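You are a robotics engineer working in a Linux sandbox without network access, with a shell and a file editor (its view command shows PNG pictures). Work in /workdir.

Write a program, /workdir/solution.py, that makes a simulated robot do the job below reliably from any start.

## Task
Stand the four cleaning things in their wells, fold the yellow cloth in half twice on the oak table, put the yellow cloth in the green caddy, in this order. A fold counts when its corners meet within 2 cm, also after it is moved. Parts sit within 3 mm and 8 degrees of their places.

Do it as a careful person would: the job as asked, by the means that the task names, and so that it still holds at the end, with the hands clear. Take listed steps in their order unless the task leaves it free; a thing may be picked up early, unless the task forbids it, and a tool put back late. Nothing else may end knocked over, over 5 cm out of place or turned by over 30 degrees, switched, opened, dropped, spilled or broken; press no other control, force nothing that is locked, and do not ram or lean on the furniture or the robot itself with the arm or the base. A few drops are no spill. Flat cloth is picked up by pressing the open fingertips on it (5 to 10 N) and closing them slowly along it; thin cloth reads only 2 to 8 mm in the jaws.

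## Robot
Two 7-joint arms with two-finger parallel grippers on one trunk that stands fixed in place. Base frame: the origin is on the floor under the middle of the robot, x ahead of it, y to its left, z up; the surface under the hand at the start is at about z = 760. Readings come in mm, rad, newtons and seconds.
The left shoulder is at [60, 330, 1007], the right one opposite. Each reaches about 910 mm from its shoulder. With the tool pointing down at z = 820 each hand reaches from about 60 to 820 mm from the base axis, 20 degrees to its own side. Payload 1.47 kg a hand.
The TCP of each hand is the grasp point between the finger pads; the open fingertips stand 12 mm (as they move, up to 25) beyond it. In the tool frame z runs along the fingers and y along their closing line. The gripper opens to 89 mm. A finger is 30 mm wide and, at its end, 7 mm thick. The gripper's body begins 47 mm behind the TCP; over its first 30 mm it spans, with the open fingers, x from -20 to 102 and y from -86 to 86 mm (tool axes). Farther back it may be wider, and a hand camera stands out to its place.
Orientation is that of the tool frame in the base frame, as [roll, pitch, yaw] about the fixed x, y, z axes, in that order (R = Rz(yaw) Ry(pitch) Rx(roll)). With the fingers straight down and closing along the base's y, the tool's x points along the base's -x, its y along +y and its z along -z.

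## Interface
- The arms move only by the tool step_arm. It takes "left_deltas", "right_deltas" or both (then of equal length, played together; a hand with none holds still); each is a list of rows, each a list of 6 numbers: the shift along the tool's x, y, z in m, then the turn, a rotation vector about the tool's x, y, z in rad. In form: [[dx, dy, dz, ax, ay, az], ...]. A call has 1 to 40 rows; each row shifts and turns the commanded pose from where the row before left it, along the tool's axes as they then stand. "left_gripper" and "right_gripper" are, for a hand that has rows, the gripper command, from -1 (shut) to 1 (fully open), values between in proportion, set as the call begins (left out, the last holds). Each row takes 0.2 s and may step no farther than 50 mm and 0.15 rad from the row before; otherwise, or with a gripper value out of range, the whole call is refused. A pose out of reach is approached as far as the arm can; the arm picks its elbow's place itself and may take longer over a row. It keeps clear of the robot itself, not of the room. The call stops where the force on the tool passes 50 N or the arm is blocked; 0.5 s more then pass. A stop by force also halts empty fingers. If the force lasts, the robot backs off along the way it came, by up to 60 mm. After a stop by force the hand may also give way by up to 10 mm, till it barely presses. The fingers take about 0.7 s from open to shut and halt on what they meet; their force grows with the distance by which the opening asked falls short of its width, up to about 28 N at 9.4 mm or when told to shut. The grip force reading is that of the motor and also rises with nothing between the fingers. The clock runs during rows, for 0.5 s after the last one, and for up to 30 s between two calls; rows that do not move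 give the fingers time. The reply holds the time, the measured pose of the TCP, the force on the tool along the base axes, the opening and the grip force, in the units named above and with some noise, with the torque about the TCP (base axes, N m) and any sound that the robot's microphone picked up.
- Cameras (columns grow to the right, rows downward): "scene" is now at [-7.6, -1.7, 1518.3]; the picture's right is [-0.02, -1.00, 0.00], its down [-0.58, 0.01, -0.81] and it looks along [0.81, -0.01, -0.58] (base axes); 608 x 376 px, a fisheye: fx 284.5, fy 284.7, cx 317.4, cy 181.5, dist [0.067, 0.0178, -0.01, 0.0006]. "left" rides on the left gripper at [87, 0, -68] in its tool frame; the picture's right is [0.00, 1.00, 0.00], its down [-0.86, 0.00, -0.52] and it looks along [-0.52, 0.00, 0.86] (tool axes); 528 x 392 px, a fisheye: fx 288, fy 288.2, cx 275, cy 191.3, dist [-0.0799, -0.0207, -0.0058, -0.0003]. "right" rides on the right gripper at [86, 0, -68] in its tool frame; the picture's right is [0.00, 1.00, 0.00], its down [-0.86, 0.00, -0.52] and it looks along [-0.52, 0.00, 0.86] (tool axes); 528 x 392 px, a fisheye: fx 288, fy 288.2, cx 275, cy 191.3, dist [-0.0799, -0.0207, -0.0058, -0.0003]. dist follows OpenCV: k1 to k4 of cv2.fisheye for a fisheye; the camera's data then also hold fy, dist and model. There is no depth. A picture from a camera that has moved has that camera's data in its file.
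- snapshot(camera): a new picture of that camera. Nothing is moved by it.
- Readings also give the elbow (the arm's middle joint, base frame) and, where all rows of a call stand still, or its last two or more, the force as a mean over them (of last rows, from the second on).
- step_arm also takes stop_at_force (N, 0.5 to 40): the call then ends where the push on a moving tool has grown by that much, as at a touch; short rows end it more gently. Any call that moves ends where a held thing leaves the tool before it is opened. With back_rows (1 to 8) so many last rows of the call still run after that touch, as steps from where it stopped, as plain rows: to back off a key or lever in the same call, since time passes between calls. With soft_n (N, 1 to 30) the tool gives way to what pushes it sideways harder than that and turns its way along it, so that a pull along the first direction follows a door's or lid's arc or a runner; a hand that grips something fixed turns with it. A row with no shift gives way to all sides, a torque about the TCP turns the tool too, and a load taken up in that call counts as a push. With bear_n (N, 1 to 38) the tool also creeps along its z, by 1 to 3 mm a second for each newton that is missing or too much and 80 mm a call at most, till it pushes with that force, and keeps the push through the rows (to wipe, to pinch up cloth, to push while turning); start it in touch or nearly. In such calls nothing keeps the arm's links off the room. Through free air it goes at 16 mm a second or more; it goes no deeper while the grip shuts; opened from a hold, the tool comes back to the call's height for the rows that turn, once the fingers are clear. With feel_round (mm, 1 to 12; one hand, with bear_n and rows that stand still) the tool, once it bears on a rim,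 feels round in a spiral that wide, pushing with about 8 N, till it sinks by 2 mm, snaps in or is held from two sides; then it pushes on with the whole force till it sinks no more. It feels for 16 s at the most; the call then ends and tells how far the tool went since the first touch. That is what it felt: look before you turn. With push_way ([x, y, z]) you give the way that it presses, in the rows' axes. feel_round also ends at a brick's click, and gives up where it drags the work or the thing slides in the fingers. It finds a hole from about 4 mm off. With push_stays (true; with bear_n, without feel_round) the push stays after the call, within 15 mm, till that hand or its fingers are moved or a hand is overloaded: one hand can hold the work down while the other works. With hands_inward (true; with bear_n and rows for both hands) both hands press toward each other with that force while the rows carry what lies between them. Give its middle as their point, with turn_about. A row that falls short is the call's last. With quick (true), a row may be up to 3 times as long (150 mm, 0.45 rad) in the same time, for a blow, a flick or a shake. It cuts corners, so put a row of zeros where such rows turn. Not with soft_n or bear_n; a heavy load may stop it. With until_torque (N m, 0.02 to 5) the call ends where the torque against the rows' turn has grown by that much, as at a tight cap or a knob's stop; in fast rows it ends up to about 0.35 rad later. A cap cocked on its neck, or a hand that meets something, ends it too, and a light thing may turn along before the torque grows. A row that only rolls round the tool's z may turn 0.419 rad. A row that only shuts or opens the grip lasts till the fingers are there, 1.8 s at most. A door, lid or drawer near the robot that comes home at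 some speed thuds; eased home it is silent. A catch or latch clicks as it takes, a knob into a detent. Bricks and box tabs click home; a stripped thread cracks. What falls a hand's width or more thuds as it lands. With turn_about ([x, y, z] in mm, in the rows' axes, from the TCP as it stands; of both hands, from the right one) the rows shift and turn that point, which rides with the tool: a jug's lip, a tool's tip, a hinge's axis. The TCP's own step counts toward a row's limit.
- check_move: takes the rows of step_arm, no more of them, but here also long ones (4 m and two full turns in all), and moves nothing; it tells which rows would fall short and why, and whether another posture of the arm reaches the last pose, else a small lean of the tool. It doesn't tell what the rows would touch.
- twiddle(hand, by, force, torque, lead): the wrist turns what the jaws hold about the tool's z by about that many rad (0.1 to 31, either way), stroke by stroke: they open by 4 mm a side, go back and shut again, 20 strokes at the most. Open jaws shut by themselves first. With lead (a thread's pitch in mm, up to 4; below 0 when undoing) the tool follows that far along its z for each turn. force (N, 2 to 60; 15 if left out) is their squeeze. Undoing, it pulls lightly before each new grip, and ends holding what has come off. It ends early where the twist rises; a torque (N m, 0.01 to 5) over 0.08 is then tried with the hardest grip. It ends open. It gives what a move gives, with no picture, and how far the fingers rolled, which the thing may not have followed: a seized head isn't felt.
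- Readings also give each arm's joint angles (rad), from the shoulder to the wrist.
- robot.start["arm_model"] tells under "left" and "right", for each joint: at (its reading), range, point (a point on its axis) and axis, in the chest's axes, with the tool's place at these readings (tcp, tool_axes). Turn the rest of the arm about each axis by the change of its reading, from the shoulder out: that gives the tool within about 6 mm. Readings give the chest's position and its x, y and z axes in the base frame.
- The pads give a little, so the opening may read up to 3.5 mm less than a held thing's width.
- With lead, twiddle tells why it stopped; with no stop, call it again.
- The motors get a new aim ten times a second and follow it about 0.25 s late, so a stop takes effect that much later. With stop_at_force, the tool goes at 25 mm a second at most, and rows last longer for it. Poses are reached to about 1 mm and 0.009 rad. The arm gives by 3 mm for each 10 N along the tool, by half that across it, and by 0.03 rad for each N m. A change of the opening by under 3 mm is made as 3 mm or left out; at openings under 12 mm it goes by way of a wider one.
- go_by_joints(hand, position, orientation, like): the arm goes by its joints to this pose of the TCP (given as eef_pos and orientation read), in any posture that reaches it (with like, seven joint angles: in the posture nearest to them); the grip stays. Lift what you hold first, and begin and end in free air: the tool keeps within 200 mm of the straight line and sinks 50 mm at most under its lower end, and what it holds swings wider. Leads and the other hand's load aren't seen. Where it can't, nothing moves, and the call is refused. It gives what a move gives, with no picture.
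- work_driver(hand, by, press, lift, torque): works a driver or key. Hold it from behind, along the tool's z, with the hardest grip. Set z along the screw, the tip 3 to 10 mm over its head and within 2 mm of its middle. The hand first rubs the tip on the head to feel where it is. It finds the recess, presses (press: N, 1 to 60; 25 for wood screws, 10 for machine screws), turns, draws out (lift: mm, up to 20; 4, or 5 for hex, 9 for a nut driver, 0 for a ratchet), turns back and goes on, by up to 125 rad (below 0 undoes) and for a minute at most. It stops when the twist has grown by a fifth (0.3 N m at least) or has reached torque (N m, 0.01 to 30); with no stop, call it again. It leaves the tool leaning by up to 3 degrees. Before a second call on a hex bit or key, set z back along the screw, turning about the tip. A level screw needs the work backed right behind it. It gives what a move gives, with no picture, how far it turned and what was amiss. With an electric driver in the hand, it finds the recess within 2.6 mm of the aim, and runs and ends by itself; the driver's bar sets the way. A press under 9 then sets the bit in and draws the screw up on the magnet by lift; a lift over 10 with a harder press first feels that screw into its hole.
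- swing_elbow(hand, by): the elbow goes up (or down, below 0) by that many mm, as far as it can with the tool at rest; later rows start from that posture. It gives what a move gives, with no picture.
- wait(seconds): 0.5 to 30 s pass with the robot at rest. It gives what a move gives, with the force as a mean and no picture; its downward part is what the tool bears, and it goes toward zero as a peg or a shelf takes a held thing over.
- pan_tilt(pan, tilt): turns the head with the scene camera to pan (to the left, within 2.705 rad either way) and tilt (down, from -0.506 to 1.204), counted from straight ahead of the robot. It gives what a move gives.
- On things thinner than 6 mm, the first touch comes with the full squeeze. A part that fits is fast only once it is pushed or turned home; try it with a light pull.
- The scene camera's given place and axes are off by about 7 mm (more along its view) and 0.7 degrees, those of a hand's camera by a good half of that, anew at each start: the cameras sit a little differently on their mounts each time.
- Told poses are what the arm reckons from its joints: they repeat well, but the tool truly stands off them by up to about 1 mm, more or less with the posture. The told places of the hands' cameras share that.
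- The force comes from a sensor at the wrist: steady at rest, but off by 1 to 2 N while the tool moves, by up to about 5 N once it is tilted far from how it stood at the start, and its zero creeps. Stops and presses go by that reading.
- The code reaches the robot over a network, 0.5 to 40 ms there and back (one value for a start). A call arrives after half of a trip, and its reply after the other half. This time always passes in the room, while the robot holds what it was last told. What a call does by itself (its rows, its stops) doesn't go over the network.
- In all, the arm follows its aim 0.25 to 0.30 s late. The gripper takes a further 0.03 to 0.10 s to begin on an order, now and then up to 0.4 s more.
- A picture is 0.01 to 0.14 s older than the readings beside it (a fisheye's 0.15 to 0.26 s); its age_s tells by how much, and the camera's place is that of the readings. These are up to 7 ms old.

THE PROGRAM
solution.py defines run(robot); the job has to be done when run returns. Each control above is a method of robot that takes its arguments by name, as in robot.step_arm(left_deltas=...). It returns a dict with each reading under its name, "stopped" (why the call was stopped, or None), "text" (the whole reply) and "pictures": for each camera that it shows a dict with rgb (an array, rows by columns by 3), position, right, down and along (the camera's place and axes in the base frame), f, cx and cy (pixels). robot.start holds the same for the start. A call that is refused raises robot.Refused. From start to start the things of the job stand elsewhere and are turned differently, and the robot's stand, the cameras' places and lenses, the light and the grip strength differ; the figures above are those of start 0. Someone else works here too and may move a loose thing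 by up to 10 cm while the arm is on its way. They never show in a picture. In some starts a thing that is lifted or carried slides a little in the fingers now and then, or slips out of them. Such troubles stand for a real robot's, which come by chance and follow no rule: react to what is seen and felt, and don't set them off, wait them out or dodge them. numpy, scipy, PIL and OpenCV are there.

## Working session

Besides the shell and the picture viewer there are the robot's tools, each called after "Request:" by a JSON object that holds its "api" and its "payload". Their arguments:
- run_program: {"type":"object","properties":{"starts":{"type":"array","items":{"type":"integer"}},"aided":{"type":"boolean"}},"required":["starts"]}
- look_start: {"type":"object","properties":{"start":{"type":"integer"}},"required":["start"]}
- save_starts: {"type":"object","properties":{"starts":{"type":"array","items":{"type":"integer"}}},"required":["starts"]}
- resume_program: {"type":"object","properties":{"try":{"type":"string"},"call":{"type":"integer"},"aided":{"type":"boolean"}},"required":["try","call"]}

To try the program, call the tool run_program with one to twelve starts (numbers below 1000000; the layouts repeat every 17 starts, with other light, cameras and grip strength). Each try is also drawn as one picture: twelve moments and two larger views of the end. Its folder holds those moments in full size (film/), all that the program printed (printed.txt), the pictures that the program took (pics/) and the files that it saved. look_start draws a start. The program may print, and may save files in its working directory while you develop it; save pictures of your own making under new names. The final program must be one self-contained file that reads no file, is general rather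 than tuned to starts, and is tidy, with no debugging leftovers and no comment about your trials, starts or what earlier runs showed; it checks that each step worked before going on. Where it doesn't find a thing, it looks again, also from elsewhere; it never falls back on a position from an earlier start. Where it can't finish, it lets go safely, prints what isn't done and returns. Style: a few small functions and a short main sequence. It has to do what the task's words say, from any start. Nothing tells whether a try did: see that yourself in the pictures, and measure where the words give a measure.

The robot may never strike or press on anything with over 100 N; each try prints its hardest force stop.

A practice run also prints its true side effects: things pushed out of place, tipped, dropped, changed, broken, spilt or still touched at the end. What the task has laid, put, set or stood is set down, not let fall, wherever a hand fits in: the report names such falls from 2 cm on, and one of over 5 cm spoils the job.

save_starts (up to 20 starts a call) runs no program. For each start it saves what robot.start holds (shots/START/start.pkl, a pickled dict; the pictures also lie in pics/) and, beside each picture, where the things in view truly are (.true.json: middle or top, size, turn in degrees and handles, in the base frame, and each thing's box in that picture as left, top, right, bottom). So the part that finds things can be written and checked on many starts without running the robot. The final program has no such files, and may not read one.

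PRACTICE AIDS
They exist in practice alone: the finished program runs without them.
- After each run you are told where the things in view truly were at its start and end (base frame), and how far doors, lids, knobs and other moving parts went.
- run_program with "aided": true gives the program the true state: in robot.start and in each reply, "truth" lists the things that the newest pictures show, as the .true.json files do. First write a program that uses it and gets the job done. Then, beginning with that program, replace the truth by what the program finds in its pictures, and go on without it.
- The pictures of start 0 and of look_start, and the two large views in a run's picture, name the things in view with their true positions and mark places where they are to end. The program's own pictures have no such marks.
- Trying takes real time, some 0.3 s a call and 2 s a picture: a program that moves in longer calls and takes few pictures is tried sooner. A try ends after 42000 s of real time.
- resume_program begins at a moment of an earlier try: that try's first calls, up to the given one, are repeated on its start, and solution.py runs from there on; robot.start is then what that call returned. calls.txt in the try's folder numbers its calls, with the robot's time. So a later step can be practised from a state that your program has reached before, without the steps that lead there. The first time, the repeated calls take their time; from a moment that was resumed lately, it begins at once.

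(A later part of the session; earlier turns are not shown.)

View /workdir/v/a.png

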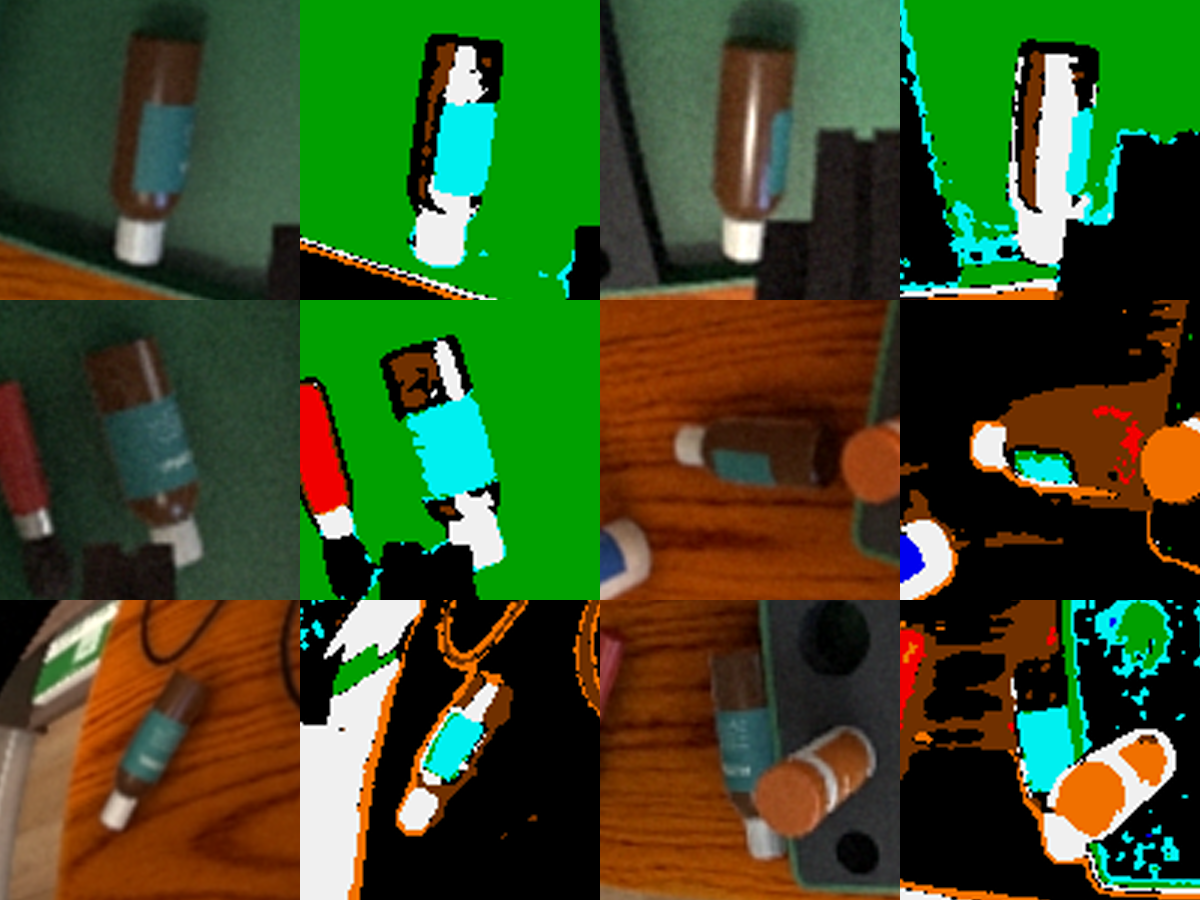

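```bash
cd /workdir; wc -l src/*.py; cat mk.sh
```

```text
  332 src/p1.py
  141 src/p2.py
  269 src/p3.py
   98 src/p4.py
  397 src/p5.py
   37 src/p6.py
 1274 total
#!/bin/bash
# usage: mk.sh [dev main]
cd /workdir
if [ -z "$1" ]; then cat src/p?.py > solution.py; else cat src/p?.py dev/shim.py dev/$1.py > solution.py; fi
python -c "import ast;ast.parse(open('solution.py').read())" && wc -l solution.py
```

```bash
cd /workdir; cat src/p1.py src/p2.py
```

```text
"""Stand the cleaning things in their wells, fold the cloth twice and lay it in the caddy.

Lengths are in mm and angles in rad, in the robot's base frame. A hand pose is the vector
(x, y, z, yaw, lean x, lean y); at yaw 0 the hand's camera is on the side toward the robot.
"""
import contextlib
import copy
import itertools
from collections import namedtuple

import cv2
import numpy as np
from numpy import pi
from numpy.linalg import norm
from scipy.optimize import least_squares
from scipy.spatial.transform import Rotation

LEFT, RIGHT = BOTH = ('left', 'right')
SHOULDER = {LEFT: np.array([60., 330, 1007]), RIGHT: np.array([60., -330, 1007])}
CAMERA = np.array([87., 0, -68])     # in the tool's axes
TIP = 24.5                           # the shut fingertips, beyond the TCP
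TABLE, TRAY, RIM = 760., 764., 786.  # heights of the table, the caddy's floor and its rim
WELL_ROW = -94.4                     # along the caddy, from its middle

# grip: height of the grip; well: place across the caddy; profile: (height, radius);
# marks: (height, colours seen there), the first one on the top.
Item = namedtuple('Item', 'name grip well profile marks')
ITEMS = (
    Item('lens brush', 50, -77.2, ((0, 8.8), (1, 9), (40, 8.8), (60, 7), (72, 9.8), (80, 10.5), (87, 8.3), (90, 4.5)),
         ((88, 'dark'), (76, 'dark'), (40, 'red'), (25, 'red'), (10, 'red'))),
    Item('swab tube', 62, -36.4, ((0, 11.8), (1, 12), (74, 12), (75, 12.5), (86, 12.5), (88, 11.5)),
         ((88, 'orange'), (82, 'orange'), (68, 'white'), (40, 'white orange'), (7, 'white'))),
    Item('alcohol bottle', 56, 11.6, ((0, 13.7), (3, 15), (60, 15), (70, 9.5), (89, 9.5), (90, 9.2)),
         ((90, 'white'), (83, 'white'), (55, 'teal brown'), (30, 'teal brown'), (6, 'brown'))),
    Item('screen spray', 78, 66.4, ((0, 17.3), (2, 18), (84, 18), (92, 9.5), (114, 9.5), (116, 8.5)),
         ((116, 'blue'), (106, 'blue'), (76, 'white'), (40, 'white blue'), (7, 'white'))),
)


class Failed(Exception):
    """A step did not work."""


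# ---------------------------------------------------------------- geometry

def unit(v):
    return np.asarray(v, float) / norm(v)


def angle(v):
    return np.arctan2(v[1], v[0])


def heading(a):
    return np.stack([np.cos(a), np.sin(a)], -1)


def turned(v, a):
    return np.asarray(v, float) @ np.array([heading(a), heading(a + pi / 2)])


def wrap(a, low=-pi, period=2 * pi):
    return (a - low) % period + low


def at_height(xy, z):
    xy = np.asarray(xy, float)
    return np.concatenate([xy, (0 * xy[..., 0] + z)[..., None]], -1)


def grid(centre, half, step=1.):
    """The points of a square, indexed by x and y."""
    s = np.arange(-half, half + step / 2, step)
    return np.stack(np.meshgrid(centre[0] + s, centre[1] + s, indexing='ij'), -1)


def peak(score):
    return np.unravel_index(score.argmax(), score.shape)


# ---------------------------------------------------------------- seeing

def colour_masks(rgb):
    """Sorts pixels by their channels' ratios and by their brightness against the table's."""
    r, g, b = cv2.split(cv2.GaussianBlur(rgb, (0, 0), .8) + 2)
    wood = (g < .58 * r) & (b < .36 * g)
    light = np.maximum(r, b) / (np.median(r[wood]) if wood.any() else 90)
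    g, b = g / r, b / g
    return dict(
        wood=wood, red=(g < np.where(b > .6, .45, .3)) & (b > .3), brown=(g < .62) & (light < .64),
        orange=(g > .35) & (g < .7) & (b > .2) & (light > .65),
        white=(g > .57) & (g < 1.15) & (b > .62) & (b < 1.25) & (light > .5),
        dark=(g > .55) & (g < 1.2) & (b > .6) & (light < .62) & (light > .06),
        blue=(g > .9) & (b > 1.25), teal=(g > 1.05) & (b > .8) & (b < 1.3),
        green=(g > 1.2) & (b < .9), yellow=(g > .64) & (g < 1.1) & (b < np.where(light > .62, .55, .42)))


class View:
    """A picture of a hand's camera with that camera's place."""

    def __init__(self, picture, opening):
        self.rgb = picture['rgb'].astype(np.float32)
        self.place = np.array(picture['position'], float)
        u, _, v = np.linalg.svd(np.column_stack([picture[k] for k in ('right', 'down', 'along')]))
        self.axes = u @ v
        self.focal = np.array([picture['f'], picture['fy']])
        self.centre = np.array([picture['cx'], picture['cy']])
        self.angles = np.linspace(0, 1.05, 500)
        self.radii = self.angles * np.polyval([*picture['dist'][::-1], 1], self.angles ** 2)
        rows, columns = np.indices(self.rgb.shape[:2])
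        below, aside = rows - self.centre[1] - 28, abs(columns - self.centre[0])
        fingers = (aside < 16 + 1.3 * opening + .6 * below) & ((aside > 1.1 * opening - 8) | (below > 70))
        self.clear = np.uint8(~((below > 0) & fingers | (below > 105)))
        self.masks = colour_masks(self.rgb)
        smooth = cv2.GaussianBlur(self.rgb, (0, 0), .6) + 4
        self.tone = np.dstack([smooth / smooth.sum(2, keepdims=True), .2 * np.log(smooth.sum(2))])

    def hide(self, points):
        """Leaves out what lies behind these points."""
        cv2.fillConvexPoly(self.clear, cv2.convexHull(np.int32(self.pixels(points).clip(-2000, 2000))), 0)

    def corrected(self, mount):
        """The view with the camera shifted and turned on its mount."""
        view = copy.copy(self)
        view.place = self.place + self.axes @ mount[:3]
        view.axes = self.axes @ Rotation.from_rotvec(mount[3:] / 300).as_matrix()
        return view

    def pixels(self, points):
        v = (points - self.place) @ self.axes
        r = np.hypot(v[..., 0], v[..., 1]) + 1e-9
        bent = np.interp(np.arctan2(r, v[..., 2]), self.angles, self.radii, right=9)
        return v[..., :2] * (bent / r)[..., None] * self.focal + self.centre

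    def on_table(self, pixels):
        w = (pixels - self.centre) / self.focal
        r = norm(w, axis=-1, keepdims=True) + 1e-9
        a = np.interp(r, self.radii, self.angles)
        ray = np.concatenate([w * np.sin(a) / r, np.cos(a)], -1) @ self.axes.T
        return self.place[:2] + ray[..., :2] * (TABLE - self.place[2]) / ray[..., 2:]

    def sample(self, image, points):
        """The values of an image of this view at a two-dimensional array of points."""
        return cv2.remap(np.float32(image), np.float32(self.pixels(points)), None, cv2.INTER_LINEAR)

    def colour(self, names):
        """The mask of the unhidden pixels that have one of the named colours."""
        return np.any([self.masks[name] for name in names.split()], 0) * self.clear

    def map(self, names, xy, z):
        """Where, of a grid of places at one height, the named colours are seen."""
        return self.sample(self.colour(names), at_height(xy, z))


def grain_matches(a, b, centre, half=200):
    """Pairs of pixels at which two views show the same grain of the table."""
    xy = grid(centre, half)
    bare = a.map('wood', xy, TABLE) * b.map('wood', xy, TABLE)
    grain = [v.sample(v.rgb[..., :2].sum(2), at_height(xy, TABLE)) for v in (a, b)]
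    grain = [cv2.GaussianBlur(g, (0, 0), 1) / (cv2.GaussianBlur(g, (0, 0), 8) + 5) for g in grain]
    pairs = []
    for i, j in itertools.product(range(40, 2 * half - 40, 24), repeat=2):
        patch = np.s_[i - 24:i + 25, j - 24:j + 25]
        if bare[patch].mean() > .93:
            score = cv2.matchTemplate(grain[1][i - 40:i + 41, j - 40:j + 41], grain[0][patch], cv2.TM_CCOEFF_NORMED)
            if score.max() > .7:
                pairs.append([a.pixels(at_height(xy[i, j], TABLE)),
                              b.pixels(at_height(xy[i, j] + peak(score) - 16, TABLE))])
    return np.reshape(pairs, (-1, 2, 2))


def fit_mount(views, centre):
    """The error of a camera's mount that makes its views agree on the table's grain."""
    matches = [(a, b, grain_matches(a, b, centre)) for a, b in itertools.combinations(views, 2)]

    def misfit(mount):
        apart = [a.corrected(mount).on_table(m[:, 0]) - b.corrected(mount).on_table(m[:, 1]) for a, b, m in matches]
        return np.concatenate([np.concatenate(apart).ravel(), mount / 4])
    return least_squares(misfit, np.zeros(6), loss='soft_l1', f_scale=.7).x


def edge_strength(view, points, normals, weights, shifts):
    """For each shift of an outline, how strongly the picture changes across it."""
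    points = points + at_height(shifts.reshape(-1, 1, 2), 0)
    inner, outer = (view.sample(view.rgb, points + at_height(side * normals, 0)) for side in (-.7, .7))
    change = np.sqrt(norm((inner - outer) * [.6, .8, 1.4], axis=2) + 4)
    return (change @ weights).reshape(shifts.shape[:-1])


def silhouette(view, item, foot):
    """Points and outward normals of the outline that an upright item shows to a view."""
    height, radius = np.transpose(item.profile)
    z = np.unique(np.r_[np.arange(0, height[-1], 2.), height])
    r, z = np.interp(z, height, radius), z + foot[2]
    scale = (view.place[2] - foot[2]) / (view.place[2] - z)
    middles, radii = (foot - view.place)[:2] * scale[:, None], r * scale
    around = heading(np.linspace(0, 2 * pi, 72, endpoint=False))
    rings = middles[:, None] + radii[:, None, None] * around
    ring, k = np.nonzero((norm(rings[:, :, None] - middles, axis=3) > radii - .02).all(2))
    return at_height(foot[:2] + r[ring, None] * around[k], z[ring]), around[k]


def radius_of(item, height):
    return np.interp(height, *np.transpose(item.profile))


def width_of(item):
    return 2 * item.profile[1][1]


def likeness(view, item, xy, base):
    """For a grid of places, how well a view shows the item's colours there, set off from both sides."""
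    toward = view.place[:2] - xy
    toward /= norm(toward, axis=2, keepdims=True) + 1e-9
    aside, marks = turned(toward, pi / 2), []
    for k, (z, names) in enumerate(item.marks):
        r = radius_of(item, z)
        front = xy + (k > 0) * r * toward
        on, *beside = (view.sample(view.tone, at_height(front + side * max(r + 7, 15) * aside, base + z))
                       for side in (0, 1, -1))
        contrast = norm(beside - on, axis=3).min(0)
        mark = view.map(names, front, base + z) * (contrast / .14).clip(0, 1)
        marks.append(.6 * mark + .4 * cv2.dilate(mark, None))
    ground = np.maximum(*(view.map('wood orange', xy + side * aside, base) for side in (26, -26)))
    return cv2.GaussianBlur(marks[0] ** .5 * np.mean(marks[1:], 0) ** 1.5 * (1 + np.maximum(ground, base > TABLE)) / 2, (0, 0), 1)


def fit_item(views, item, foot, up_to=120, half=8):
    """The foot of an upright item, refined on its outline up to a height."""
    for shifts in (grid((0, 0), half, .8), grid((0, 0), 1.2, .1)):
        outlines = [silhouette(view, item, foot) for view in views]
        strength = sum(edge_strength(view, points, normals, points[:, 2] < foot[2] + up_to, shifts)
                       for view, (points, normals) in zip(views, outlines))
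        foot = foot + at_height(shifts[peak(strength)], 0)
    return foot


def find_item(views, item, centre, half, caddy):
    """The foot of an item that stands on the table or in the tray within a square, or None."""
    xy = grid(centre, half, 2)
    base = np.where(caddy.covers(xy), TRAY, TABLE)
    scores = [likeness(view, item, xy, base) * ~caddy.on_foam(xy) for view in views]
    best = peak(np.sum(np.power(scores, 3), 0))
    seen = [view for view, score in zip(views, scores) if score[best] > .42]
    return fit_item(seen, item, at_height(xy[best], base[best])) if seen else None


def lying_parts(item, way):
    """Weights, on a grid around a lying item's grip, for its shape against its surroundings, its cap and its body."""
    length = item.profile[-1][0]
    z, aside = np.moveaxis(turned(grid((0, 0), 90, 2), -way) + [item.grip, 0], -1, 0)
    out = np.maximum(abs(aside) - radius_of(item, z), abs(z - length / 2) - length / 2)
    inside, around, cap, body = (np.float32(part / part.sum()) for part in (
        out < 0, (out > 1) & (out < 8), (out < -2) & (z > length - 14), (out < -2) & (z < 55)))
    return inside - around, cap, body


def find_fallen(views, item, centre, half, caddy):
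    """Where within a square an item lies on its side, by its grip, and which way its top points; or None."""
    def share(masks, points):
        seen = sum(view.sample(view.clear, points) for view in views)
        return sum(view.sample(mask * view.clear, points) for view, mask in zip(views, masks)) / np.maximum(seen, 1)
    things = [1 - (view.colour('green yellow') | view.masks['wood'] & ~view.masks['orange']) for view in views]
    dark, cap, body = ([view.colour(names) for view in views] for names in ('dark', item.marks[0][1], item.marks[3][1]))
    xy, ways, scores = grid(centre, half + 90, 2), np.arange(0, 2 * pi, .08), 0
    for base in (TRAY, RIM - 4):
        points = at_height(xy, base + width_of(item) / 2)
        images = share(things, points) - share(dark, points) * caddy.on_foam(xy), share(cap, points), share(body, points)
        fits = np.array([[cv2.matchTemplate(*pair, cv2.TM_CCORR) for pair in zip(images, lying_parts(item, way))] for way in ways])
        scores = np.maximum(scores, fits[:, 0] * (fits[:, 1] / .8).clip(0, 1) * (fits[:, 2] / .5).clip(0, 1))
    k, i, j = peak(scores)
    return (grid(centre, half, 2)[i, j], ways[k]) if scores[k, i, j] > .56 else None


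class Caddy(namedtuple('Caddy', 'middle yaw')):
    """The caddy's place; its yaw points from the wells to the tray."""

    def point(self, along, across=0.):
        return self.middle + turned(np.stack(np.broadcast_arrays(along, across), -1), self.yaw)

    def well(self, item):
        return self.point(WELL_ROW, item.well)

    def covers(self, xy):
        return (abs(turned(xy - self.middle, -self.yaw)) < [126, 96]).all(-1)

    def on_foam(self, xy):
        return self.covers(xy) & ((xy - self.middle) @ heading(self.yaw) < -66)

    def walls(self):
        s = np.linspace(-1, 1, 40)
        return np.concatenate([self.point(u, 94 * s) for u in (-124, -66, 124)] + [self.point(124 * s, v) for v in (-94, 94)])

    def outline(self):
        """Points and outward normals of the wells' mouths and of the foam around them."""
        around, s = heading(np.linspace(0, 2 * pi, 48, endpoint=False)), np.linspace(-.85, .85, 24)
        points = [self.well(item) + (width_of(item) / 2 + .5) * around for item in ITEMS]
        normals = [around] * len(ITEMS)
        for side in (-1, 1):
            points += [self.point(WELL_ROW + 28.4 * side, 92 * s), self.point(WELL_ROW + 28 * s, 92.4 * side)]
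            normals += [heading(self.yaw + a + 0 * s) for a in (0, pi / 2)]
        return at_height(np.concatenate(points), RIM), np.concatenate(normals)


def fit_caddy(views, caddy, half):
    """The caddy's place, refined on the edges that the views show."""
    for half, step in ((half, 1), (1.6, .2)):
        shifts, points = grid((0, 0), half, step), caddy.outline()[0]
        seen = [view.sample(cv2.erode(view.clear, np.ones((9, 9))), points[None])[0] for view in views]
        turns = [Caddy(caddy.point(WELL_ROW) - WELL_ROW * heading(yaw), yaw)
                 for yaw in caddy.yaw + np.arange(-4, 5) * step / 90]
        strength = np.array([sum(edge_strength(view, *c.outline(), weights, shifts)
                                 for view, weights in zip(views, seen)) for c in turns])
        k, i, j = peak(strength)
        caddy = Caddy(turns[k].middle + shifts[i, j], turns[k].yaw)
    return caddy


def find_caddy(views, centre, half, yaws=np.arange(0, 2 * pi, .05)):
    """The caddy with its middle within a square, or None. A part of it may be hidden."""
    xy, local = grid(centre, half + 172, 4), grid((0, 0), 172, 4)
    green, dark, yellow = (np.mean([v.map(c, xy, RIM) for v in views], 0) for c in ('green', 'dark', 'yellow'))
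    foreign = np.mean([v.sample(v.clear, at_height(xy, RIM)) for v in views], 0) - green - dark - yellow
    scores = []
    for yaw in yaws:
        inside, foam = Caddy(0, yaw).covers(local), Caddy(0, yaw).on_foam(local)
        parts = ((green, 2. * (inside & ~foam) - 1), (dark, .5 * foam), (foreign, -1. * inside))
        scores.append(sum(cv2.matchTemplate(seen, np.float32(part), cv2.TM_CCORR) for seen, part in parts))
    k, i, j = peak(np.array(scores))
    if scores[k][i, j] < 400:
        return None
    return fit_caddy(views, Caddy(grid(centre, half, 4)[i, j], yaws[k]), 11)


# ---------------------------------------------------------------- moving

def pose(point, yaw, lean=(0, 0)):
    return np.array([*point, yaw, *lean], float)


ACROSS = -1.5 * pi  # the yaw that closes along x with the camera on the right
PARKED = {LEFT: (pose((470, 130, 1000), ACROSS), [-.4, .2, .9, 1.8, -.1, 1.3, -1]),
          RIGHT: (pose((540, -560, 1000), -pi), [.3, .4, -.9, 1.6, .3, 1.3, -.6])}


def tool_axes(q):
    leaning = Rotation.from_rotvec([q[5], -q[4], 0]) * Rotation.from_rotvec([0, 0, q[3]])
    return leaning.as_matrix() @ np.diag([-1., 1, -1])


def pose_of(point, axes, near):
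    """The pose with these tool axes, its yaw within half a turn of `near`."""
    lean = axes[:2, 2] / (norm(axes[:2, 2]) + 1e-12) * np.arccos(np.clip(-axes[2, 2], -1, 1))
    return pose(point, wrap(-angle(tool_axes(pose(point, 0, lean)).T @ axes[:, 0]), near - pi), lean)


def raised(q, by):
    return q + [0, 0, by, 0, 0, 0]


def azimuth(hand, point):
    return angle(point[:2] - SHOULDER[hand][:2])


def stretch_of(hand, q):
    """How far the wrist is from the shoulder; the arm allows 645 mm."""
    z = tool_axes(q)[:, 2]
    wrist = q[:3] - 247 * z - SHOULDER[hand]
    return np.hypot(wrist @ z, norm(wrist - (wrist @ z) * z) - 76)


def reaching(hand, point, yaw, lean=(0, 0), part=(0, 0, 0), limit=625):
    """The pose that brings a part of the tool to a point, leaning outward if the arm needs it."""
    for extra in np.arange(0, 1, .02):
        q = pose(point, yaw, lean + extra * heading(azimuth(hand, point)))
        q[:3] -= tool_axes(q) @ part
        if stretch_of(hand, q) < limit:
            break
    return q


class Arms:
    """The robot with its newest readings. A goal is a dict of poses by hand."""

    def __init__(self, robot):
        self.robot, self.state = robot, robot.start
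        self.mounts = {hand: np.zeros(6) for hand in BOTH}

    def read(self, hand, name):
        return np.array(self.state[f'{hand}_{name}'], float)

    def pose(self, hand):
        point = self.read(hand, 'eef_pos')
        roll = self.read(hand, 'joint angles')[6] * (1 if hand == LEFT else -1)
        axes = Rotation.from_euler('xyz', self.read(hand, 'orientation')).as_matrix()
        return pose_of(point, axes, azimuth(hand, point) + roll - pi)

    def step(self, rows, opening=None, **options):
        """Plays rows, given by hand, and returns why they were stopped, or None."""
        for hand in rows:
            options[hand + '_deltas'] = np.array(rows[hand], float).tolist()
            if opening is not None:
                options[hand + '_gripper'] = float(np.clip(opening / 44.4 - 1, -1, 1))
        self.state = self.robot.step_arm(**options)
        return self.state['stopped']

    def stay(self, hands, count=1, **options):
        return self.step({hand: np.zeros((count, 6)) for hand in hands}, **options)

    def attempt(self, *goals, stride=45, **options):
        """Moves straight from goal to goal and returns why that was stopped, or None."""
        hands = list(goals[0])
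        way = [np.array([self.pose(hand) for hand in hands])]
        for goal in goals:
            change = np.array([goal[hand] for hand in hands]) - way[-1]
            count = max(1, *norm(change[:, :3], axis=1) / stride, *norm(change[:, 3:], axis=1) / .125)
            way += list(np.linspace(way[-1], way[-1] + change, int(np.ceil(count)) + 1)[1:])
        rows = np.array([[[*tool_axes(a).T @ (b - a)[:3] / 1000,
                           *Rotation.from_matrix(tool_axes(a).T @ tool_axes(b)).as_rotvec()]
                          for a, b in zip(before, after)] for before, after in zip(way, way[1:])])
        for first in range(0, len(rows), 40):
            if self.step(dict(zip(hands, rows[first:first + 40].swapaxes(0, 1))), **options):
                break
        return self.state['stopped']

    def move(self, *goals, **options):
        """Moves through the goals and makes sure of the last one."""
        for way in (goals, goals[-1:]):
            stopped = self.attempt(*way, **options)
            if stopped and 'left the tool' in stopped:
                stopped = self.attempt(*way, **options)
            if stopped:
                raise Failed(f'the arm was stopped ({stopped})')
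            short = max(norm((self.pose(hand) - q)[:3]) for hand, q in goals[-1].items())
            if short < 12:
                return
        raise Failed('a place is out of reach')

    def lift(self, hands, by, **options):
        poses = {hand: raised(self.pose(hand), by) for hand in hands}
        self.move({hand: reaching(hand, q[:3], q[3], q[4:], limit=642) for hand, q in poses.items()}, **options)

    def park(self, hand):
        """Takes a hand aside and gives its arm a posture that is far from the joints' ends."""
        q, joints = PARKED[hand]
        orientation = Rotation.from_matrix(tool_axes(q)).as_euler('xyz').tolist()
        with contextlib.suppress(Failed):
            self.move({hand: q})
        with contextlib.suppress(self.robot.Refused):
            self.state = self.robot.go_by_joints(hand=hand, position=q[:3].tolist(), orientation=orientation, like=joints)

    def look(self, hand):
        self.robot.wait(seconds=.5)
        picture = self.robot.snapshot(camera=hand)['pictures'][hand]
        return View(picture, self.read(hand, 'grip_width')).corrected(self.mounts[hand])


def viewpoint(hand, xy, z, yaw):
    """The pose whose camera looks nearly straight down from this place."""
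    return reaching(hand, at_height(xy, z), yaw, -.4 * heading(yaw), CAMERA)


def survey(arms):
    """Looks over the table from four sides with each hand and calibrates the cameras on that."""
    views = {hand: [] for hand in BOTH}
    arms.lift(BOTH, 60, opening=0)
    for x, y, yaw in ((540, 260, -.5), (590, 230, -pi / 2), (620, 320, -pi), (590, 370, -1.45 * pi)):
        arms.move({LEFT: viewpoint(LEFT, (x, y), 1150, yaw), RIGHT: viewpoint(RIGHT, (x, y - 600), 1150, yaw)})
        for hand in BOTH:
            views[hand].append(arms.look(hand))
    for hand in BOTH:
        arms.mounts[hand] = fit_mount(views[hand], (640, SHOULDER[hand][1] * .9))
    return [view.corrected(arms.mounts[hand]) for hand in BOTH for view in views[hand]]
```

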